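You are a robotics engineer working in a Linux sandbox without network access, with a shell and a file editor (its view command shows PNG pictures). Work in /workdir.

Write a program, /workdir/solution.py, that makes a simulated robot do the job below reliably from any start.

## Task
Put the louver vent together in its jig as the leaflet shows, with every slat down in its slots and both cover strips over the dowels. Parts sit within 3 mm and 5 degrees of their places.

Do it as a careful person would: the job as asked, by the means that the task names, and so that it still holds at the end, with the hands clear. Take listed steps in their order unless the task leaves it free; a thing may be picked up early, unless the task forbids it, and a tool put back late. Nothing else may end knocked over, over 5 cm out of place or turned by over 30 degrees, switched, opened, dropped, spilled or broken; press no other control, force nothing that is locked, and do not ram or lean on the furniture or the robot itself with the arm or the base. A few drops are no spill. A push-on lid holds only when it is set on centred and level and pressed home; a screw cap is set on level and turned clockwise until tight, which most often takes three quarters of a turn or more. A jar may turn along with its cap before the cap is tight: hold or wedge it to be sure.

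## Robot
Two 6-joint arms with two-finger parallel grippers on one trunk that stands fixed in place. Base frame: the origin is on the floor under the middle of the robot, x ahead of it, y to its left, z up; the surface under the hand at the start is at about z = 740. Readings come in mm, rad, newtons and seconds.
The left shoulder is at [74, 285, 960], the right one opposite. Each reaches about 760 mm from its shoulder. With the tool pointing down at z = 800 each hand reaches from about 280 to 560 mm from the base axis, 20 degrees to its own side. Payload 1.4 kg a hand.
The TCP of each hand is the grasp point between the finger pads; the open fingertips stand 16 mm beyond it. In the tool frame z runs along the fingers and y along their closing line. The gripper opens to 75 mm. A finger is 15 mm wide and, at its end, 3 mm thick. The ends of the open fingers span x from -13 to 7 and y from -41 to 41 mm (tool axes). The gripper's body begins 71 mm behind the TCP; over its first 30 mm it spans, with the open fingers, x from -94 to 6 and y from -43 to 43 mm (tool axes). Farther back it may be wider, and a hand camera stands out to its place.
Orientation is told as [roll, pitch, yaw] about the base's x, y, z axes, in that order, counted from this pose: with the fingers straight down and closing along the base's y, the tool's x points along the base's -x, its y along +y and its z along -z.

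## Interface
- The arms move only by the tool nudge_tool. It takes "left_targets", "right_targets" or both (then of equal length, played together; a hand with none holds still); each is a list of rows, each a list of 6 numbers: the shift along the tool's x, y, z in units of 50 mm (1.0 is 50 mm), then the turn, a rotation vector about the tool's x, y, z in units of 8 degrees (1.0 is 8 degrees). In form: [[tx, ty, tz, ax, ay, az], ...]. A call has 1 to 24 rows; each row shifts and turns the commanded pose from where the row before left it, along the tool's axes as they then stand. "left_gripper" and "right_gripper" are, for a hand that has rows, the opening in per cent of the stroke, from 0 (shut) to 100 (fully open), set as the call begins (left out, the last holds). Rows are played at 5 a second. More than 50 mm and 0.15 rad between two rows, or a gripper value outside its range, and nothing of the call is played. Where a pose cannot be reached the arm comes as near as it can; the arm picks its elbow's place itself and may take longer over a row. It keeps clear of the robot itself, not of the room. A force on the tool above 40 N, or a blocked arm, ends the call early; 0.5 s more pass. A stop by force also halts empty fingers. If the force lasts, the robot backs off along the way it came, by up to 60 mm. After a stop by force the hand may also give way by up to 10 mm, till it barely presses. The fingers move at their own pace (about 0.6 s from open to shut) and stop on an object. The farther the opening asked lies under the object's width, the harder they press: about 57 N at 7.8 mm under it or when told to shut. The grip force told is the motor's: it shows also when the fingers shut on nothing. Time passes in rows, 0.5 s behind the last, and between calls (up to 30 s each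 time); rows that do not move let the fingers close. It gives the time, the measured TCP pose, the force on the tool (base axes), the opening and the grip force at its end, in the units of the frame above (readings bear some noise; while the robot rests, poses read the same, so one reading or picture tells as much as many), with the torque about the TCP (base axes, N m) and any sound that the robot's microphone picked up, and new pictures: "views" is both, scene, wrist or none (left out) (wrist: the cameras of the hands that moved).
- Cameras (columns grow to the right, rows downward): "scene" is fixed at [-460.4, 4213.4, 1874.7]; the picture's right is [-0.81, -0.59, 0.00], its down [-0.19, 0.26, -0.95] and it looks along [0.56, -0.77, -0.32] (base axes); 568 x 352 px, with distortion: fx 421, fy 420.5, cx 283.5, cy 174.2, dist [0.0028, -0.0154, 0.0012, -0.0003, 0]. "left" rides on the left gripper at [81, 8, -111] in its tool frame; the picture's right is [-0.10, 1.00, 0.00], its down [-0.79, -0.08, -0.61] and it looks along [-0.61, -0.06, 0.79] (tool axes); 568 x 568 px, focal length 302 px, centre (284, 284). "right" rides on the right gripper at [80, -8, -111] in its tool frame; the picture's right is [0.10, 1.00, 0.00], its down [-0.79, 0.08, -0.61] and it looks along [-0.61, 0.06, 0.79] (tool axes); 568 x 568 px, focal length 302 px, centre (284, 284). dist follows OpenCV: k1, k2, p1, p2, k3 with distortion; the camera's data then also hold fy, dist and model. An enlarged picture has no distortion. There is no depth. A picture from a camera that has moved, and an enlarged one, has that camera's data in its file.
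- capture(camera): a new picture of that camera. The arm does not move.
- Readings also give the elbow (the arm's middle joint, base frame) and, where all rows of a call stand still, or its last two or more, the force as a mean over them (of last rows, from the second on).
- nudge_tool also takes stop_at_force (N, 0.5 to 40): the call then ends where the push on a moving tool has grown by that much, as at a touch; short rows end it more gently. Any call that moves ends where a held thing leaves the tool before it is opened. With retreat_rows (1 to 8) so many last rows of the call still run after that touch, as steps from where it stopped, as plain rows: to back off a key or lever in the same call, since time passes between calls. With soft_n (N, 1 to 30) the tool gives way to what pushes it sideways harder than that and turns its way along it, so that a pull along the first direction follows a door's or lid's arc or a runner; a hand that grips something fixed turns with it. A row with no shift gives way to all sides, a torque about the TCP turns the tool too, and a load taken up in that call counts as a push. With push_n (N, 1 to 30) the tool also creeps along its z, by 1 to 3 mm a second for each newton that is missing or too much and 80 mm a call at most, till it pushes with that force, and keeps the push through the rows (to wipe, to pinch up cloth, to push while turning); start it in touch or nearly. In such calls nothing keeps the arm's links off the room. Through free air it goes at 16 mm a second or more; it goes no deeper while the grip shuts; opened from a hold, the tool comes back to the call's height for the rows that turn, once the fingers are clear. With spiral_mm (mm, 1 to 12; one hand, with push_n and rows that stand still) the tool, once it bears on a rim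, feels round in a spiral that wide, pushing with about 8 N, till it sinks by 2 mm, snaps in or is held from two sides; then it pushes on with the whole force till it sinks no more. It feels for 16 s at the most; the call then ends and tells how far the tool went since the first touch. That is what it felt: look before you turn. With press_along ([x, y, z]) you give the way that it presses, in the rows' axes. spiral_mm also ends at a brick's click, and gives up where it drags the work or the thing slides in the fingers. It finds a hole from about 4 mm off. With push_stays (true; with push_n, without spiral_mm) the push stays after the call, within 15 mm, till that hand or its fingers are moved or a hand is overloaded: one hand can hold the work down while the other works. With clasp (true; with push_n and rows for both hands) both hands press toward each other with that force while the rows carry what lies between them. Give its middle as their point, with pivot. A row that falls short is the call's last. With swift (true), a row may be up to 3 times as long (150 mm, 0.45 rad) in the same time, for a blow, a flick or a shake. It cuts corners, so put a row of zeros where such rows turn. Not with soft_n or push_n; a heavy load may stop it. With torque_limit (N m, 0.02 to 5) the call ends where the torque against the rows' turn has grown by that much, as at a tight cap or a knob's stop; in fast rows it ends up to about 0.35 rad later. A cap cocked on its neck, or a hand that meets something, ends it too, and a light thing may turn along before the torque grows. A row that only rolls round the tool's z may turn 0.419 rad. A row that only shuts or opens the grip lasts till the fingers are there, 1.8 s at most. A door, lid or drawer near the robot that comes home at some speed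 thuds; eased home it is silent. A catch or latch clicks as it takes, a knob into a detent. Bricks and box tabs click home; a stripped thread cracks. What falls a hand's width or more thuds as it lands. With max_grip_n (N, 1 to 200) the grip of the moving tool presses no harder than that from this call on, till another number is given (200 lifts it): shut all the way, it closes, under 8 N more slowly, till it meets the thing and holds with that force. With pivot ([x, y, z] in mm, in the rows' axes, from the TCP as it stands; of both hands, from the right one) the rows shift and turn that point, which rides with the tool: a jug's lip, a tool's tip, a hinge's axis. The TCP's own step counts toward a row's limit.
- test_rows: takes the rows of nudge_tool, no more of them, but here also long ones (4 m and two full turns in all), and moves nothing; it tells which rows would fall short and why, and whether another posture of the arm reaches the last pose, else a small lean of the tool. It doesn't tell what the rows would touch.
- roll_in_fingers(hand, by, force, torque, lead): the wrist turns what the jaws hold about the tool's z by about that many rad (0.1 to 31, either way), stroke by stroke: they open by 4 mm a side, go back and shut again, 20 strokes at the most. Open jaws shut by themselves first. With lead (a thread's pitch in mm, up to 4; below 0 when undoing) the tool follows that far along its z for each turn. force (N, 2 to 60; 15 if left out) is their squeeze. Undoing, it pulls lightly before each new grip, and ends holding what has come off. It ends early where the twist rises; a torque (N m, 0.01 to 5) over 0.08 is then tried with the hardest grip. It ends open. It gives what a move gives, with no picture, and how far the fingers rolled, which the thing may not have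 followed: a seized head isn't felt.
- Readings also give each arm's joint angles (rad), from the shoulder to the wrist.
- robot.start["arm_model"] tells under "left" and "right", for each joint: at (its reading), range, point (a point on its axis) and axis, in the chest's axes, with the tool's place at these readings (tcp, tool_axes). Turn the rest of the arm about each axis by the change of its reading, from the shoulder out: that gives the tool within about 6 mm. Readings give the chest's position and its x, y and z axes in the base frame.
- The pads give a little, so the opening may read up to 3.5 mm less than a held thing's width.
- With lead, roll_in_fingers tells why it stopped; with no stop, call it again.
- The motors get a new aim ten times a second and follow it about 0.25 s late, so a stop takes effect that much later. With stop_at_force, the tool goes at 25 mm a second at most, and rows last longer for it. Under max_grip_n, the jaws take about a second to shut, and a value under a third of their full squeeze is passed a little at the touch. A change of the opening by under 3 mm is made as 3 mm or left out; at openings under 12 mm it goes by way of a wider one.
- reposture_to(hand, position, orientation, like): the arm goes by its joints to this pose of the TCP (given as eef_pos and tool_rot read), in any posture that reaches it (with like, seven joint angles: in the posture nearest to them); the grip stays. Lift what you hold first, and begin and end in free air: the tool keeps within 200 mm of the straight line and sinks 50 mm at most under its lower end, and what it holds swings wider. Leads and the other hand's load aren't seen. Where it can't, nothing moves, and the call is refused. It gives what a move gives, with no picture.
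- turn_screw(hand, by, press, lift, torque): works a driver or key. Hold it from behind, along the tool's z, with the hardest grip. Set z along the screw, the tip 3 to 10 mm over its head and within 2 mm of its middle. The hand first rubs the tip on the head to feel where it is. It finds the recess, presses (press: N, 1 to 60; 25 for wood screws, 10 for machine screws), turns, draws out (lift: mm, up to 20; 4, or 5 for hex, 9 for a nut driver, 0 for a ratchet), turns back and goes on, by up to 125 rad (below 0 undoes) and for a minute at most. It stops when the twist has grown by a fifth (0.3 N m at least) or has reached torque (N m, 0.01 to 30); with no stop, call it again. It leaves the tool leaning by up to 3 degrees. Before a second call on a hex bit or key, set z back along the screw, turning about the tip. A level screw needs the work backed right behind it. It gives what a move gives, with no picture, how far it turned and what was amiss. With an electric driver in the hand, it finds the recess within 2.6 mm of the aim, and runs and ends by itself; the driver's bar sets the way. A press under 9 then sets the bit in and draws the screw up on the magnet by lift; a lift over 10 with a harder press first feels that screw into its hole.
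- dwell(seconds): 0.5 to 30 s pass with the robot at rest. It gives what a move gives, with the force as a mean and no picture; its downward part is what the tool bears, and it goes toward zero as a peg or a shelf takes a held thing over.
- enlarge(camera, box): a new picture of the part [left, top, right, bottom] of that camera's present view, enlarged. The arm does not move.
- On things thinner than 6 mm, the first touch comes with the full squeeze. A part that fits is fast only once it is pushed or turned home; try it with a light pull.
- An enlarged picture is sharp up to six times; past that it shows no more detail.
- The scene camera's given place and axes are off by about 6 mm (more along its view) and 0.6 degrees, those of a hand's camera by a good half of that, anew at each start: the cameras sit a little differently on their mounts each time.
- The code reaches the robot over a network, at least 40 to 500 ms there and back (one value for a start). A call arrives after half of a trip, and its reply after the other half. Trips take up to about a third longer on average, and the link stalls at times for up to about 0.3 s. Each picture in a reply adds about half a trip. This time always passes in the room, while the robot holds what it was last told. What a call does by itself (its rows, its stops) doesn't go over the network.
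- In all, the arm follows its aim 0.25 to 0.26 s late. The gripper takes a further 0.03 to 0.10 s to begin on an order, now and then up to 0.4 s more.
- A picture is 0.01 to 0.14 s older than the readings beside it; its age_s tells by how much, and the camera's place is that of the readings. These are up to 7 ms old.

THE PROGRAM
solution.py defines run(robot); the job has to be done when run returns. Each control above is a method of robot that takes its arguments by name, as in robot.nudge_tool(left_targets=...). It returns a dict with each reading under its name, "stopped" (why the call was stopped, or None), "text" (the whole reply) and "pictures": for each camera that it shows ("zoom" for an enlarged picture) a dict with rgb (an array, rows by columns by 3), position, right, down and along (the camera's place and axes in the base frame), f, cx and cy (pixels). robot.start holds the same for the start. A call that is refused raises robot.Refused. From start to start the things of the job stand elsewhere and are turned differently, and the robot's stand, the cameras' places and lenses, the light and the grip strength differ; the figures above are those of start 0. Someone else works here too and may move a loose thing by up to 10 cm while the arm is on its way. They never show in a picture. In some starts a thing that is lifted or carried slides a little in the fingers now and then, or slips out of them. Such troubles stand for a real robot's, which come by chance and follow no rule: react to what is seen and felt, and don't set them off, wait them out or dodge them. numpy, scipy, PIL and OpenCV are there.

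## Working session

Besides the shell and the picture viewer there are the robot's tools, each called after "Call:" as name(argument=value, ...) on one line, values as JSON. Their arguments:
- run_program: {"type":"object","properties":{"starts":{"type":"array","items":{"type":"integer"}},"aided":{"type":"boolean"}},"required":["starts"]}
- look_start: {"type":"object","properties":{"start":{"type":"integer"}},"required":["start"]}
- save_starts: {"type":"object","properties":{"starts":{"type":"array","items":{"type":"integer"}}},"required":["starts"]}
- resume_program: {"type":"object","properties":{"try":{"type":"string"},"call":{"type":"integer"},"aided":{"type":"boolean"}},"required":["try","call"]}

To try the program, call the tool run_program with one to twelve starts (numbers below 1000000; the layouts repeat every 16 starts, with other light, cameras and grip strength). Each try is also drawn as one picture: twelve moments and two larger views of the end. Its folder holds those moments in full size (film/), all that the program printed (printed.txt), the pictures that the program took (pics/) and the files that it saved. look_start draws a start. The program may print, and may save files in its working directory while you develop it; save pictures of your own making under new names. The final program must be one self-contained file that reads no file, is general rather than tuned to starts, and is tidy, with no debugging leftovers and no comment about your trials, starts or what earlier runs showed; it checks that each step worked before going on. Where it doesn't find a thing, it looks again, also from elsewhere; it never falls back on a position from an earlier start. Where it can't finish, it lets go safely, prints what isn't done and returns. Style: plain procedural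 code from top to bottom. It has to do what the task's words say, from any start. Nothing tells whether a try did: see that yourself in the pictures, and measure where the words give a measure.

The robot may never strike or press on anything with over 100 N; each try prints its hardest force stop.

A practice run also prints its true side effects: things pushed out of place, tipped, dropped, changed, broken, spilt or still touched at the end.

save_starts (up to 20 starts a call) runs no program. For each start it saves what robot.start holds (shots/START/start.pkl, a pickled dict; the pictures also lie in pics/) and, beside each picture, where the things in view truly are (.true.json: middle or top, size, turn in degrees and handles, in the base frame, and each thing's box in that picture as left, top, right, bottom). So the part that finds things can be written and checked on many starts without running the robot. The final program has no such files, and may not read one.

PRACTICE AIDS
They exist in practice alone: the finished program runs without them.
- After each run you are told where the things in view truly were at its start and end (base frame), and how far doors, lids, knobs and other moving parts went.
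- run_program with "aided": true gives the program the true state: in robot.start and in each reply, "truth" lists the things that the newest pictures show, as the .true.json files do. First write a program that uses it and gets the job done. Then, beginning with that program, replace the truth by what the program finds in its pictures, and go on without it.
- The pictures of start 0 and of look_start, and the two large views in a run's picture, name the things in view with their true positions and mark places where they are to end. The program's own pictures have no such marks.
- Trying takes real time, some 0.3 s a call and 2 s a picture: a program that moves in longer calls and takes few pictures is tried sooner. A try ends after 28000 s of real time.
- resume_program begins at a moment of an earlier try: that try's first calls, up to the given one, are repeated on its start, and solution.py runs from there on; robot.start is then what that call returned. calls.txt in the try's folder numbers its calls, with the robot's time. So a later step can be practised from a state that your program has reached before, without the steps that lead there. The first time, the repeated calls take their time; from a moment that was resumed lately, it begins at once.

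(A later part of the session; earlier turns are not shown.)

```bash
cd /workdir && cat src/a_head.py src/g_grasps.py
```

```text
"""Put the louver vent together in its jig.

The hand cameras measure everything. Edge models of the parts are fitted to each picture, and one
Kalman filter holds the poses of the parts together with the errors of both arms. Grasps, views and
paths are chosen from the arm model. Lengths are in mm, poses are 4 x 4 matrices in the base frame.
"""
import contextlib
import itertools

import cv2
import numpy as np
from scipy.ndimage import gaussian_filter1d
from scipy.sparse.csgraph import dijkstra
from scipy.spatial import ConvexHull
from scipy.spatial.distance import cdist
from scipy.spatial.transform import Rotation

HANDS = ('left', 'right')
OTHER = {'left': 'right', 'right': 'left'}
TABLE = 740.0
STROKE = 75.0
UP = np.array([0.0, 0.0, 1.0])

JOB = {}      # the robot, the filter's covariance and the random generator
ARM = {}      # per hand: its build, its errors, its last reading and its command
NODE = {}     # per frame in the filter: its parent, its pose there and its place in the covariance
MODEL = {}    # per kind of thing: edges, solids and size


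# ---------------------------------------------------------------- poses

def unit(v):
    v = np.asarray(v, float)
    return v / np.maximum(np.linalg.norm(v, axis=-1, keepdims=True), 1e-12)


def turn(v):
    v = np.asarray(v, float)
    return Rotation.from_rotvec(v.reshape(-1, 3)).as_matrix().reshape(v.shape + (3,))


def frame(p=(0, 0, 0), R=np.eye(3)):
    p, R = np.asarray(p, float), np.asarray(R, float)
    T = np.zeros(np.broadcast_shapes(p.shape[:-1], R.shape[:-2]) + (4, 4))
    T[..., :3, :3], T[..., :3, 3], T[..., 3, 3] = R, p, 1
    return T


def triple(x, y, z):
    return np.stack(np.broadcast_arrays(x, y, z), -1).astype(float)


def shift(x=0, y=0, z=0):
    return frame(triple(x, y, z))


def spin(x=0, y=0, z=0):
    """A pure turn by a rotation vector in degrees."""
    return frame(R=turn(np.radians(triple(x, y, z))))


def inv(T):
    R = np.swapaxes(T[..., :3, :3], -1, -2)
    return frame(-(R @ T[..., :3, 3:])[..., 0], R)


def put(T, points):
    return np.asarray(points, float) @ np.swapaxes(T[..., :3, :3], -1, -2) + T[..., None, :3, 3]


def twist(d):
    return frame(d[..., :3], turn(d[..., 3:]))


def untwist(T):
    return np.r_[T[:3, 3], Rotation.from_matrix(T[:3, :3]).as_rotvec()]


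def adjoint(T):
    R = T[:3, :3]
    return np.block([[R, np.cross(T[:3, 3], R.T).T], [np.zeros((3, 3)), R]])


def gap(A, B):
    """Distance in mm and angle in degrees between two poses."""
    d = untwist(inv(A) @ B)
    return np.linalg.norm(d[:3]), np.degrees(np.linalg.norm(d[3:]))


def spread(mm, degrees):
    return np.r_[np.broadcast_to(mm, 3), np.radians(np.broadcast_to(degrees, 3))]


def grid(*axes):
    return [g.ravel() for g in np.meshgrid(*axes, indexing='ij')]


# ---------------------------------------------------------------- arm model

# Balls round the hand, as rows of centre and radius in the tool frame: palm, wrist, camera and fingers.
PALM_BALLS = np.array([(x, y, -78, 34) for x in (-68, -44, -20) for y in (-30, 30)]
                      + [(-44, 0, -120, 52), (25, 0, -122, 24), (58, 0, -122, 24), (86, 0, -120, 28)], float)
OWN_BALLS = np.vstack([PALM_BALLS[[0, 1, 4, 5, 6]], (86, 0, -124, 38), (-10, 0, -10, 38)])
TRUNK_EDGE = (137, 866)                           # x and z of the trunk's upper front edge
STIFFNESS = np.array([80, 80, 80, 10, 10, 10])    # N m per rad


def learn_arm(start, hand):
    """Read the link lengths and joint ranges from the robot's own description."""
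    told = start['arm_model'][hand]
    used = [0, 1, 3, 4, 5, 6]
    points = np.array(told['point'])[used] + start['chest position']
    axes = unit(np.array(told['axis'])[used])
    T = frame(np.add(told['tcp'], start['chest position']),
              Rotation.from_matrix(np.array(told['tool_axes']).T).as_matrix())
    wrist = points[5] + axes[5] * ((points[4] - points[5]) @ axes[5])
    arm = ARM[hand] = dict(
        base=points[0] * [1, 1, 0],
        shoulder=(np.linalg.norm(points[1, :2] - points[0, :2]), points[1, 2]),
        links=np.linalg.norm(np.diff(np.vstack([points[1:4], wrist]), axis=0), axis=1),
        wrist=put(inv(T), [wrist])[0], errors=np.zeros(12), holds=None, misses=0, trail=[], jammed=False)
    at = angles(hand, T)[0]
    sign = np.sign((forward(hand, at)[2] * axes).sum(1))
    ends = at[:, None] + sign[:, None] * (np.array(told['range'])[used] - np.array(told['at'])[used, None])
    arm['low'], arm['high'] = ends.min(1), ends.max(1)


def angles(hand, T):
    """Joint angles for tool poses, and by how many mm the arm could still stretch."""
    arm = ARM[hand]
    upper, fore, last = arm['links']
    x, y, z = T[..., :3, 0], T[..., :3, 1], T[..., :3, 2]
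    wrist = T[..., :3, 3] + T[..., :3, :3] @ arm['wrist'] - arm['base']
    out = unit(wrist * [1, 1, 0])
    side = np.cross(UP, out)
    lean = np.arcsin(np.clip((z * side).sum(-1), -1, 1))
    dip = np.pi / 2 - np.arctan2((z * out).sum(-1), -z[..., 2])
    r = (wrist * out).sum(-1) - arm['shoulder'][0] - last * np.cos(dip)
    h = wrist[..., 2] - arm['shoulder'][1] + last * np.sin(dip)
    span = np.hypot(r, h)
    bend = np.arccos(np.clip((span ** 2 - upper ** 2 - fore ** 2) / (2 * upper * fore), -1, 1))
    lift = -np.arctan2(h, r) - np.arctan2(fore * np.sin(bend), upper + fore * np.cos(bend))
    roll = np.arctan2((x * side).sum(-1), (y * side).sum(-1))
    a = np.stack([np.arctan2(out[..., 1], out[..., 0]), lift, bend, dip - lift - bend, lean, roll], -1)
    return a, upper + fore - span


def forward(hand, a):
    """Tool pose, a point on each joint's axis and those axes, for joint angles."""
    arm = ARM[hand]
    out = triple(np.cos(a[..., 0]), np.sin(a[..., 0]), 0)
    side = np.cross(UP, out)
    points = [arm['base'] + 0 * out, arm['base'] + out * arm['shoulder'][0] + UP * arm['shoulder'][1]]
    for k, length in enumerate(arm['links']):
        dip = a[..., 1:k + 2].sum(-1, keepdims=True)
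        link = out * np.cos(dip) - UP * np.sin(dip)
        points.append(points[-1] + length * link)
    lean, roll = a[..., 4:5], a[..., 5:6]
    z = link * np.cos(lean) + side * np.sin(lean)
    across = side * np.cos(lean) - link * np.sin(lean)
    y = across * np.cos(roll) - np.cross(across, z) * np.sin(roll)
    R = np.stack([np.cross(y, z), y, z], -1)
    axes = np.stack([UP + 0 * out, side, side, side, np.cross(link, side), z], -2)
    return frame(points[-1] - R @ arm['wrist'], R), np.stack(points + points[-1:], -2), axes


def weight_torques(hand, a):
    """Rough torque of the arm's own weight on each joint, in N m."""
    T, points, axes = forward(hand, a)
    centres = [(points[..., k, :] + points[..., k + 1, :]) / 2 for k in (1, 2, 3, 4)]
    centres.append(put(T, [(-25, 0, -85)])[..., 0, :])
    torques = np.zeros(a.shape)
    for k, (centre, kg) in enumerate(zip(centres, (1.3, 1.0, 0.45, 0.4, 0.75))):
        moment = np.cross(centre[..., None, :] - points, -UP * kg * 0.00981)
        torques[..., :k + 2] += (moment * axes).sum(-1)[..., :k + 2]
    return torques


def joint_errors(hand, a):
    errors = ARM[hand]['errors']
    return errors[:6] + errors[6:] * weight_torques(hand, a)


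def true_pose(hand, a):
    """Where the tool truly is when the joints read a; also the joints' points and axes."""
    base = NODE[hand + ' base']['T']
    T, points, axes = forward(hand, a + joint_errors(hand, a))
    return base @ T @ NODE[hand + ' play']['T'], put(base, points), axes @ base[:3, :3].T


def own_room(hand, a):
    """How far a hand stays from where the robot would stop it for its trunk or the arm's own shoulder."""
    T, points, _ = forward(hand, a)
    centres, radii = put(T, OWN_BALLS[:, :3]), OWN_BALLS[:, 3]
    trunk, wrist = (np.linalg.norm(np.maximum(p[..., ::2] - TRUNK_EDGE, 0), axis=-1)
                    for p in (centres, points[..., 3:5, :]))
    out = centres - points[..., 1:2, :]
    upper = unit(points[..., 2:3, :] - points[..., 1:2, :])
    arm = np.linalg.norm(out - upper * np.maximum((out * upper).sum(-1, keepdims=True), 0), axis=-1) - 42
    foot = np.linalg.norm(np.maximum(np.abs(centres - ARM[hand]['base']) - UP * 960, 0), axis=-1) - 56
    return np.minimum((np.min([trunk, arm, foot], 0) - radii).min(-1), wrist.min(-1) - 80) - JOB['shyness']


def solve(hand, T):
    """The joint readings that truly put the tool at T, and the room left to the arm's limits."""
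    arm = ARM[hand]
    a, stretch = angles(hand, inv(NODE[hand + ' base']['T']) @ T @ inv(NODE[hand + ' play']['T']))
    a = a - joint_errors(hand, a)
    upper, fore = arm['links'][:2]
    span = np.sqrt(upper ** 2 + fore ** 2 + 2 * upper * fore * np.cos(np.maximum(a[..., 2], 0)))
    limits = 100 * np.minimum(a - arm['low'], arm['high'] - a)[..., [0, 1, 3, 4, 5]].min(-1) - 6
    folded = 100 * (arm['high'][2] - a[..., 2]) - 10
    return a, np.min([stretch - 5, upper + fore - span - 5, limits, folded, own_room(hand, a) - 2], 0)


# ---------------------------------------------------------------- grasps and seats
# A grasp is the tool's pose in the part's frame. A seat's frame lies where the part's middle is to
# end, x along the part, y outward and z against the way in.

# Per kind: how deep the fingertips go, the off-centre distance that costs one point, the hover height.
HANDLING = {'near stile': (22, 50, 32), 'far stile': (22, 50, 32), 'rail': (22, 50, 42), 'strip': (20, 65, 36),
            'slat': (12, 45, 62), 'dowel': (14, 30, 55)}
EXTRA_LEG = 7.0
DOWEL_PUSHES = (4, 9, 14, 18, 22, 25, 28, 30, 32, 33, 33, 33)    # N, one after the other till it is home
GIVE = 0.25    # mm per N by which the hand gives way unread


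def symmetries(kind):
    if kind == 'dowel':
        roll, flip = grid(np.arange(0, 360, 15), (0, 180))
        return spin(x=roll) @ spin(z=flip)
    count = {'rail': 2, 'strip': 4, 'slat': 4}.get(kind, 1)
    return spin([0, 0, 180, 0], [0, 0, 0, 180], [0, 180, 0, 0])[:count]


def grasps(kind):
    """The grasps that differ by more than a symmetry, with their widths and costs."""
    depth, lever, _ = HANDLING[kind]
    x, y, z = MODEL[kind]['half']
    if kind == 'dowel':
        pitch = np.r_[np.arange(-60, 61, 15), np.tile([-105, -90, -75, 75, 90, 105], 2)]
        offset = np.r_[np.full(9, x - depth / 2), np.repeat([x - 11, 0], 6)]
        pad = np.where(np.abs(pitch) > 70, 12, 16 - depth / 2)
        across = shift(offset) @ spin(y=pitch - 90) @ shift(1, 0, -pad)
        side, pad = grid((1, -4), (13, 15.5))
        by_ends = spin(z=90) @ shift(side, 0, -pad)
        widths = np.repeat([2 * y, 2 * x], [len(across), len(by_ends)])
        return np.vstack([across, by_ends]), widths, np.r_[np.minimum((pitch / 30) ** 2, 5), 8 + np.abs(side) / 4]
    rolls = (0, 90) if len(symmetries(kind)) == 4 else (0, 90, 180, 270)
    flips = (0, 180) if len(symmetries(kind)) == 1 else (0,)
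    roll, flip, offset, pitch = grid(rolls, flips, np.linspace(12 - x, x - 12, 15), (-45, -35, -24, -12, 0, 12, 24, 35))
    across, high = np.where(roll % 180, z, y), np.where(roll % 180, y, z)
    tips = high - np.minimum(depth, 2 * high - np.minimum(high / 2.4, 2.5)) + 7.7 * np.abs(np.sin(np.radians(pitch)))
    G = spin(x=roll) @ shift(offset, 0, tips) @ spin(z=flip) @ spin(y=180 + pitch) @ shift(0.7, 0, -16)
    return G, 2 * across, (offset / lever) ** 2 + (pitch / 35) ** 2 + 2.0 * (roll != 0)


def list_seats():
    """The seats in the jig's frame, in the leaflet's order, each with the points of others that it hangs on."""
    seats = {}

    def seat(title, kind, F, anchors=(), fit=np.eye(4)):
        anchors = [(seats[other], np.array(point, float)) for other, *point in anchors]
        seats[title] = dict(title=title, kind=kind, frame=shift(z=BOARD) @ F, fit=fit, anchors=anchors,
                            name=None, leg=None)

    x, y = HOLE
    depths, sides = (('far', x), ('near', -x)), (('left', y), ('right', -y))
    for depth, X in depths:
        seat(depth + ' stile', depth + ' stile', shift(X, 0, 19) @ spin(z=-90 * np.sign(X)), fit=spin(z=180 * (X < 0)))
    for side, Y in sides:
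        seat(side + ' rail', 'rail', shift(0, Y, 19) @ spin(z=180 * (Y < 0)),
             [(d + ' stile', X, Y, 30) for d, X in depths])
    for (side, Y), (depth, X) in itertools.product(sides, depths):
        seat(f'{depth} {side} dowel', 'dowel', shift(X, Y, 29), [(side + ' rail', X, Y, 50)], spin(y=-90))
    sunk = (19 - SLOT_FLOOR - 3 * np.sin(np.radians(SLANT))) / np.cos(np.radians(SLANT)) - 18
    for k, top in enumerate(SLOT_TOPS):
        seat(f'slat {k + 1} from the left', 'slat', shift(0, -top, 38) @ spin(x=SLANT) @ shift(0, -0.4, -sunk),
             [(d + ' stile', X, -top, 50) for d, X in depths])
    for depth, X in depths:
        seat(depth + ' strip', 'strip', shift(X, 0, 44) @ spin(z=-90 * np.sign(X)),
             [(f'{depth} {side} dowel', X, Y, 68) for side, Y in sides])
    return list(seats.values())


def seat_frame(seat):
    """A seat's frame in the room, moved with the parts that it hangs on."""
    F = seat['frame']
    moves = [put(NODE[other['name']]['T'] @ inv(other['frame'] @ other['fit']), [point])[0] - point
             for other, point in seat['anchors']]
    if moves:
        F = shift(*np.mean(moves, 0)[:2]) @ F
    if len(moves) == 2:
        span = seat['anchors'][1][1] - seat['anchors'][0][1]
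        F = frame(F[:3, 3], turn(UP * np.cross(span, moves[1] - moves[0])[2] / (span @ span)) @ F[:3, :3])
    return pose('jig') @ F


def leans(kind):
    """How a part may stand off its seat when it is let go, and what that costs."""
    if kind == 'slat':
        return shift(z=np.array([1.5, 10, 18, 26])), np.array([0, 1, 2, 3])
    strip, (_, y, z) = kind == 'strip', MODEL[kind]['half']
    roll = np.array({'dowel': [0], 'rail': [0, -3, -6]}.get(kind, [0, -3, 3, -6, 6, -9, 9] + [-12, 12] * strip))
    lift = y * np.abs(np.sin(np.radians(roll))) + np.interp(np.abs(roll), (6, 9, 12), (0, 6.3, 8.5)) * strip
    return shift(z=lift - z) @ spin(x=roll) @ shift(z=z), np.abs(roll) / 2.5 + (np.abs(roll) > 6) * strip


def way_out(name):
    """The way in which a part is lifted: up, or a standing slat along its slots. None for a part in a hand."""
    z = pose(name)[:3, 2]
    if NODE[name]['parent'] in HANDS:
        return None
    return z * np.sign(z[2]) if NODE[name]['kind'] == 'slat' and abs(z[2]) > 0.6 else UP


def back_off(T, mm, way=UP):
    """A tool pose drawn back along a way in the room or, with None, along the fingers."""
    return T @ shift(z=-mm) if way is None else frame(mm * way) @ T


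def reach_cost(hand, *tools):
    room = np.min([solve(hand, T)[1] for T in tools], 0)
    return np.where(room > 0, 2 * np.exp(-np.maximum(room, 0) / 8), np.inf)


def best_holds(hand, name, tools, away, costs, widths, spares, room, others=None):
    """For each grasp (first axis) its cheapest variant with room for the open fingers and nothing else between them."""
    best, variant, opening = np.full(len(tools), np.inf), np.zeros(len(tools), int), np.zeros(len(tools))
    g, v = np.nonzero(costs < np.inf)
    costs = costs[g, v] + reach_cost(hand, tools[g, v], away[g, v])
    queue, rest = np.argsort(costs), obstacles([name])
    for _ in range(12):
        queue = queue[costs[queue] < np.minimum(best[g[queue]], best.min() + 10)]
        batch, queue = queue[:150], queue[150:]
        for width, (spare, extra) in itertools.product(np.unique(widths[g[batch]]), spares):
            k = batch[(widths[g[batch]] == width) & (costs[batch] + extra < best[g[batch]])]
            wide = min(width + spare, STROKE)
            a = solve(hand, np.array([tools[g[k], v[k]], away[g[k], v[k]]]))[0]
            closed = clearance(balls(hand, a[0], width), rest, others)
            for n, free, shut in zip(k, room(balls(hand, a, wide)).min(0), closed):
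                total = costs[n] + extra + max(3.5 - free, 0)
                if free > 0.2 and shut > -1.5 and total < best[g[n]]:
                    best[g[n]], variant[g[n]], opening[g[n]] = total, v[n], wide
    return best, variant, opening


def ways_to_take(hand, name, G, widths, costs):
    """Per grasp: the cost, the tool's pose in the part's frame before the fingers shut, and the opening.

    What lies far off may be taken askew: it comes square to the pads as they shut."""
    kind, T, aloft = NODE[name]['kind'], pose(name), NODE[name]['parent'] in HANDS
    rolls, yaws = [0, -8, 8, -16, 16, -23, 23, -30, 30], [0, -14, 14, -28, 28]
    if aloft or kind == 'dowel':
        rolls, yaws = [0], [0] if aloft or abs(T[2, 0]) > 0.5 else yaws + [-42, 42]
    elif kind == 'slat':
        rolls, yaws = [0, -4, 4, -8, 8, -12, 12, -16, 16, -20, 20], [0]
    s, roll, yaw = grid(np.arange(len(symmetries(kind))), rolls, yaws)
    tools = T @ symmetries(kind)[s] @ G[:, None]
    costs = np.where(aloft | (tools[..., 2, 2] < -0.3), costs[:, None] + np.abs(roll) / 5.5 + np.abs(yaw) / 8, np.inf)
    pads = frame(put(tools, [(-3, 0, 8)])[..., 0, :]) @ spin(z=np.degrees(np.arctan2(T[1, 0], T[0, 0])))
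    tools = pads @ shift(z=np.abs(roll) / 7) @ spin(z=yaw) @ spin(x=roll) @ inv(pads) @ tools
    bodies, others = obstacles(), present_balls(OTHER[hand], False) if aloft else None

    def room(arms):
        free = clearance(arms, bodies)
        return np.minimum(free - 25, clearance(arms, [(T, kind)], others)) if aloft else free

    spares = ((20, 0), (28, 0.2), (37, 0.4), (13, 0.8), (7, 2.5))
    away, giver = back_off(tools, 35, way_out(name)), others + (others[:, 3:] < 20) * (0, 0, 0, 6) if aloft else None
    cost, v, opening = best_holds(hand, name, tools, away, costs, widths, spares, room, giver)
    return cost, inv(T) @ tools[np.arange(len(G)), v], opening


def ways_to_seat(hand, name, seat, G, widths, costs):
    """Per grasp: the cost, the part's pose in the seat's frame as it is let go, and the opening."""
    kind, F = NODE[name]['kind'], seat_frame(seat)
    M, extra = leans(kind)
    m, s = grid(np.arange(len(M)), np.arange(len(symmetries(kind))))
    parts = M[m] @ seat['fit'] @ symmetries(kind)[s]
    tools = F @ parts @ G[:, None]
    away = F @ shift(z=HANDLING[kind][2] - 12 - M[m, 2, 3]) @ parts @ G[:, None]
    sideways = np.abs(tools[..., :3, 1] @ F[:3, 2]) < 0.5    # no finger is under the part when it is let go
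    costs = np.where(sideways & (tools[..., 2, 2] < -0.2), costs[:, None] + extra[m], np.inf)
    if kind == 'dowel':
        costs = costs + (aims(hand, tools, -DOWEL_PUSHES[-1] * UP)[1] / 0.62) ** 4
    bodies, spares = obstacles([name]), ((16, 0), (9, 0.4))
    cost, v, opening = best_holds(hand, name, tools, away, costs, widths, spares, lambda arms: clearance(arms, bodies))
    return cost, parts[v], opening


def self_clear(kind, G):
    """True where the hand's body and camera keep clear of the part that it holds."""
    body = np.concatenate([put(G, PALM_BALLS[:, :3]), np.tile(PALM_BALLS[:, 3:], (len(G), 1, 1))], -1)
    return clearance(body + (0, 0, 2000, 0), [(shift(z=2000), kind)]) > 3


def find_stopover(name, G, widths, giver, before, taker, after, aloft):
    """A leg to a place on the table or in the air from which a second grasp gets the part to its seat."""
    rng, kind, count = JOB['rng'], NODE[name]['kind'], 30000
    S, bodies, way = symmetries(kind), obstacles([name]), None if aloft else UP
    i, j = (rng.choice(len(G), count, p=unit(np.exp((c.min() - c) / 6)) ** 2) for c in (before, after))
    if aloft:
        T = frame(rng.uniform((240, -160, 850), (520, 160, 930), (count, 3)), Rotation.random(count, rng).as_matrix())
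    else:
        height, (low, high) = TABLE + MODEL[kind]['half'][2], JOB['bench']
        T = level_pose(vacant(name, rng.uniform((*low[:2], 0), (700, high[1], 360), (count, 3)), height), height)
    gives, outline = T @ G[i[:len(T)]], corners(MODEL[kind]['half'] * (not aloft))
    costs = before[i[:len(T)]] + reach_cost(giver, gives, back_off(gives, 45, way))
    costs += EXTRA_LEG + aloft + np.linalg.norm(T[:, :3, 3] - pose(name)[:3, 3], axis=1) / 250
    k = np.flatnonzero((costs < np.inf) & (over_bench(put(T, outline)).min(1) > (40 if aloft else 0)))
    k = k[point_clearance(marks(name, shift(z=20 * (not aloft)) @ T[k]), bodies) > (30 if aloft else 13)]
    if not len(k):
        return []
    k = rng.choice(k, count)    # each of the places that are left is tried with several second grasps
    T, gives, i = T[k], gives[k], i[k]
    takes = T @ S[rng.integers(len(S), size=count)] @ G[j]
    costs = costs[k] + after[j] + reach_cost(taker, takes, back_off(takes, 45, way))
    k = np.flatnonzero(costs < np.inf)
    if aloft:
        rough = np.vstack([PALM_BALLS[6::3], (0, 0, 8, 9), (-30, 0, -30, 25)])
        giving, taking = put(gives[k], rough[:, :3]), put(takes[k], rough[:, :3])
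        apart = np.linalg.norm(giving[:, :, None] - taking[:, None], axis=-1)
        k = k[(apart - rough[:, 3] - rough[:, 3:]).min((1, 2)) > 15]
    for n in k[np.argsort(costs[k])[:400]]:
        giving = balls(giver, solve(giver, gives[n])[0], widths[i[n]] + 16)
        taking = balls(taker, solve(taker, takes[n])[0], widths[j[n]] + 20)
        if (clearance(np.vstack([giving, taking]), bodies) > (30 if aloft else 4)
                and (not aloft or clearance(taking, [], giving) > 8)):
            return [dict(cost=costs[n], hand=giver, grasp=i[n], stopover=T[n], aloft=aloft)]
    return []


def plan_drag(name):
    """A leg in which shut fingertips press on a part and draw it, trailing, to a free place. None if there is none."""
    rng, count, T, bodies = JOB['rng'], 30000, pose(name), obstacles([name])
    half, legs = MODEL[NODE[name]['kind']]['half'], []
    along, length = rng.uniform(-1, 1, count) * (half[0] - 14), rng.uniform(60, 260, count)
    aside, yaw, roll = rng.uniform(-1, 1, (3, count)) * [[100], [180], [180]]
    touch = frame(put(T, triple(along, 0, 0)) + UP * (half[1:] @ np.abs(T[2, 1:3])))
    R = spin(z=yaw) @ spin(y=rng.uniform(120, 180, count)) @ spin(z=roll)
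    tools = shift(z=7 * np.abs(R[:, 2, 0])) @ touch @ R @ shift(0.7, 0, -16)
    heading = np.degrees(np.arctan2(T[1, 0], T[0, 0])) + 180 * (along < 0) + aside
    gone = np.outer(np.linspace(0, 1, 6), length)
    moves = frame(gone[..., None] * spin(z=heading)[:, :3, 0])
    lag = np.tan(np.radians(aside / 2)) * np.exp(-gone * np.abs(along) / (along ** 2 + half[0] ** 2 / 3))
    parts = moves @ touch @ spin(z=aside - 2 * np.degrees(np.arctan(lag))) @ inv(touch) @ T
    ends, outline = (moves[-1] @ touch)[:, :3, 3], marks(name, np.eye(4))[::2]
    for hand in HANDS:
        costs = reach_cost(hand, tools, back_off(tools, 40), moves[-1] @ tools) + length / 200 + 3 * R[:, 2, 2]
        costs += np.abs(np.linalg.norm((ends - ARM[hand]['base'])[:, :2], axis=1) - 400) / 40
        k = np.flatnonzero((costs < np.inf) & (over_bench(parts[-1, :, :3, 3]) > 10))[:1500]
        room = point_clearance(put(parts[:, k], outline) + 4 * UP, bodies)
        k = k[room.min(0) > np.minimum(room[0], 3) - 1.5]
        k = k[clearance(balls(hand, solve(hand, moves[:, k] @ tools[k])[0], 0), bodies).min(0) > 1]
        costs[k] -= point_clearance(put(parts[-1, k], outline) * (1, 1, 0) + (TABLE + 18) * UP, bodies) / 2
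        for n in k:
            legs.append(dict(cost=costs[n], hand=hand, name=name, touch=inv(T) @ tools[n], move=moves[-1, n],
                             goal=parts[-1, n]))
    return min(legs, key=lambda leg: leg['cost'], default=None)


def plan_leg(name, seat, anyhow):
    """The next leg of a part's way to its seat: which hand takes it how, and where it goes. None if there is none.

    With anyhow, a part is taken or handed over even if no way is known to lead on from that grasp."""
    kind, holder = NODE[name]['kind'], NODE[name]['parent']
    G, widths, costs = grasps(kind)
    costs = np.where(self_clear(kind, G), costs + JOB['rng'].uniform(0, len(JOB['setbacks']), len(G)), np.inf)
    if holder in HANDS:
        G = np.vstack([G, [inv(NODE[name]['T'])]])
        widths, costs = np.r_[widths, ARM[holder]['width']], np.r_[costs, np.inf]
    takes, puts, legs = {}, {}, []
    for hand in HANDS:
        own = np.where(np.arange(len(G)) == len(G) - 1, 0, np.inf)
        takes[hand] = (own,) if hand == holder else ways_to_take(hand, name, G, widths, costs + 5 * (holder in HANDS))
        puts[hand] = ways_to_seat(hand, name, seat, G, widths, takes[hand][0])
        misses = ARM[hand]['misses'] if hand == holder else 0
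        legs.append(dict(cost=puts[hand][0].min() + misses ** 2, hand=hand, grasp=puts[hand][0].argmin()))
        if anyhow and holder not in HANDS:
            legs.append(dict(cost=takes[hand][0].min() + 100, hand=hand, grasp=takes[hand][0].argmin()))
        elif anyhow and hand == holder:
            legs += find_stopover(name, G, widths, hand, own, OTHER[hand], costs + 100, True)
    if min(leg['cost'] for leg in legs) > EXTRA_LEG + 2:
        after = {hand: ways_to_seat(hand, name, seat, G, widths, costs)[0] for hand in HANDS}
        for giver, taker, aloft in itertools.product(HANDS, HANDS, (True, False)):
            least = takes[giver][0].min() + after[taker].min() + EXTRA_LEG
            possible = giver != taker if aloft else kind not in ('slat', 'dowel')
            if possible and least < min(leg['cost'] for leg in legs):
                legs += find_stopover(name, G, widths, giver, takes[giver][0], taker, after[taker], aloft)
    leg = min(legs, key=lambda leg: leg['cost'])
    if np.isinf(leg['cost']):
        return None
    hand, g = leg['hand'], leg['grasp']
    leg.update(name=name, grasp=G[g], width=widths[g], part=puts[hand][1][g], release=puts[hand][2][g])
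    if hand != holder:
        leg.update(approach=takes[hand][1][g], opening=takes[hand][2][g])
    return leg
```

```bash
cd /workdir && awk -F'[][]' '$2>=100 && $2<=260' runs/024_start401/trace.txt | cut -c1-190; ls runs/024_start401/*.pkl | tr '\n' ' '
```

```text
[102]   settle l 2 [-0.9  0.4  0.2 -0.2 -0.2  0.1]
[108]   refit near stile True v [26, 27] moved [-0.2 -0.1  0.3  0.2  0.1 -0. ] tally [74, 96, 18, 32] [44, 54, 0, 0]
[111]   off [-1.2  0.8  7.1 -1.2  1.4  8.5] F [-0.3, 0.3, -1.8]
[112]   off [-0.5  1.1  3.2 -0.5  1.6  3.9] F [0.6, -0.7, -2.1]
[113]   off [-0.3 -0.  -1.3 -0.3  1.2 -0. ] F [0.9, 0.3, -0.7]
[118]   refit near stile True v [28, 29] moved [-0.  -0.   0.1  0.   0.1  0. ] tally [64, 76, 19, 28] [42, 54, 0, 0]
[118]   off [-0.3 -0.7 -0.7 -0.3  0.5  0. ] F [1.0, -0.4, -0.4]
[119]   grip l 54 -> 53.6 0.1N
[124]   refit near stile True v [30, 31] moved [ 0.   0.3 -0.4  0.5  0.1 -0.1] tally [130, 146, 23, 29] [86, 113, 12, 17]
[124]   off [-0.  -0.4 -0.2 -0.  -0.1 -0.6] F 
[124] SEAT 2 left rail t=286 cpu=29
[125] LEG rail 2 right cost 3.6 tip [-15.9   0.    1.9] z [0.71, 0.0, -0.71] open 58 askew 0 lift 0.0 rel 54
[130]   refit rail 2 True v [33] moved [-0.2 -0.3  0.4  0.   0.2  0.1] tally [58, 60, 0, 0]
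[134]   refit rail 2 True v [34] moved [-0.3  0.3  0.3 -0.1 -0.  -0. ] tally [58, 73, 24, 30]
[137]   settle r 1 [-0.9  0.3 -0.8 -0.3  0.2 -0.1]
[139]   grip r 0 -> 37.6 57.2N
[143]   refit rail 2 True v [35] moved [ 3.1  0.   1.9  0.6 -0.1  0.1] tally [43, 55, 3, 4]
[144] LEG rail 2 right cost 10.3 tip [-19.1   0.    0.1] z [0.71, -0.01, -0.71] stop [547.5  31.  759. ] aloft False
[146]   DROP rail 2 ['go', 'g', 'leave', 'g'] [543.4  26.7 790.7]
[148] SETBACK in go : the arm was stopped
[150]   search ['rail 2']
[157]   find ['rail 2'] True [('rail 2', [545.0, 22.0, 759.0], -94)] v 36 37
[159] LEG rail 2 left cost 1.8 tip [30.2  0.  -1.3] z [-0.21, 0.0, -0.98] open 58 askew 0 lift 0.0 rel 54
[159]   park ['right']
[165]   refit rail 2 True v [38] moved [ 1.1  0.6  0.6  0.  -0.3 -0.2] tally [45, 48, 10, 12]
[168]   settle l 3 [-0.9 -0.2  0.   0.1 -0.  -0.1]
[170]   grip l 0 -> 37.6 56.9N
[174]   refit rail 2 True v [39] moved [-1.1  0.2 -4.2  0.1 -0.2 -0.3] tally [17, 22, 3, 3]
[175] LEG rail 2 left cost 0.1 tip [31.3 -0.   2.9] z [-0.21, -0.0, -0.98] lift 0.0 rel 54
[184]   refit rail 2 True v [40, 41] moved [-1.  -0.   0.6  0.3  0.1  0.1] tally [53, 66, 15, 23] [20, 23, 3, 3]
[188]   settle l 4 [ 1.4 -0.3 -3.8  0.2  0.   0. ]
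[190]   off [ 0.5  1.  32.2  0.5  2.5 31.6] F [0.4, 1.7, 14.4]
[191]   off [-2.6  1.4 33.2 -2.7  0.4 29.7] F [0.6, 2.0, 9.0]
[192]   off [-2.8  1.5 33.3 -2.8  0.5 29.1] F [0.0, 0.6, 13.0]
[193] SETBACK in put_in : the rail 2 did not go in
[194] LEG rail 2 left cost 1.1 tip [32.2 -0.1  2.3] z [-0.21, -0.01, -0.98] lift 0.0 rel 54
[198]   settle l 3 [-2.8 -0.6  1.8  0.  -0.3 -0.1]
[203]   refit rail 2 True v [42, 43] moved [  3.2  -0.3  -5.8  -0.3 -12.4   0.3] tally [46, 51, 16, 21] [19, 19, 0, 0]
[203] SETBACK in put_in : the rail 2 had slid in the fingers
[204] LEG rail 2 left cost 7.9 tip [30.2  0.   1.7] z [-0.41, -0.0, -0.91] stop [352.8 346.3 759. ] aloft False
[209]   refit rail 2 True v [44] moved [ 0.   0.1 -0.1  0.4 -0.  -0. ] tally [33, 57, 7, 15]
[213]   grip l 56 -> 55.6 0.1N
[215]   off [ 20.6 228.  -13.3 -60.4  48.2 -11.3] F 
[215] LEG rail 2 left cost 0.6 tip [-0.7  0.  -1.5] z [0.21, 0.0, -0.98] open 58 askew 0 lift 0.0 rel 54
[215]   park ['right']
[222]   refit rail 2 True v [46] moved [ 1.4 -0.3 -0.4  0.1 -0.3  0.3] tally [44, 47, 11, 12]
[226]   grip l 0 -> 37.6 56.7N
[230]   refit rail 2 True v [47] moved [-0.2 -0.1 -1.2 -0.1  0.1 -0. ] tally [36, 50, 0, 0]
[231] LEG rail 2 left cost 0.0 tip [-0.5  0.1 -0.3] z [0.21, 0.0, -0.98] lift 0.0 rel 54
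[233]   settle l 1 [ 2.2  0.7  1.6 -0.1  0.4 -0. ]
[240]   refit rail 2 True v [49, 50] moved [ 0.2 -0.   0.2 -0.5  0.3 -0. ] tally [60, 74, 19, 26] [37, 50, 0, 0]
[244] SETBACK in settle : the hand did not get to its place
[245] LEG rail 2 left cost 1.0 tip [-0.7  0.2 -0.5] z [0.21, 0.01, -0.98] lift 0.0 rel 54
[247]   settle l 1 [ 0.3 -1.1  0.4  0.  -0.   0.2]
[253]   refit rail 2 True v [52, 53] moved [ 0.5  0.1  0.2  0.2 -5.5  0.2] tally [61, 74, 21, 29] [28, 32, 0, 0]
[256]   settle l 3 [-0.  -0.5 -0.4 -0.1 -0.1  0.1]
[258]   off [ 1.4 -0.3 15.2  1.4 -1.5 15.8] F [0.1, 1.0, -0.7]
[259]   off [ 1.9 -0.1 12.7  1.8 -0.9 15. ] F [-0.4, 1.0, 0.7]
[260]   off [ 2.3 -0.4  9.7  2.3 -1.5 12.1] F [-3.3, 0.6, 7.8]
runs/024_start401/find0157.pkl runs/024_start401/log.pkl runs/024_start401/sb0148.pkl runs/024_start401/sb0193.pkl runs/024_start401/sb0203.pkl runs/024_start401/sb0244.pkl runs/024_start401/sb0270.pkl runs/024_start401/sb0295.pkl runs/024_start401/sb0336.pkl runs/024_start401/sb0351.pkl runs/024_start401/sb0367.pkl runs/024_start401/sb0416.pkl runs/024_start401/sb0437.pkl runs/024_start401/sb0467.pkl runs/024_start401/sb0518.pkl runs/024_start401/sb0545.pkl runs/024_start401/sb0573.pkl runs/024_start401/sb0624.pkl runs/024_start401/sb0652.pkl runs/024_start401/sb0680.pkl runs/024_start401/sb0722.pkl runs/024_start401/sb0750.pkl runs/024_start401/sb0767.pkl runs/024_start401/sb0811.pkl runs/024_start401/sb0838.pkl runs/024_start401/sb0856.pkl runs/024_start401/sb0900.pkl runs/024_start401/sb0909.pkl runs/024_start401/state00.pkl runs/024_start401/state01.pkl runs/024_start401/state02.pkl 
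```

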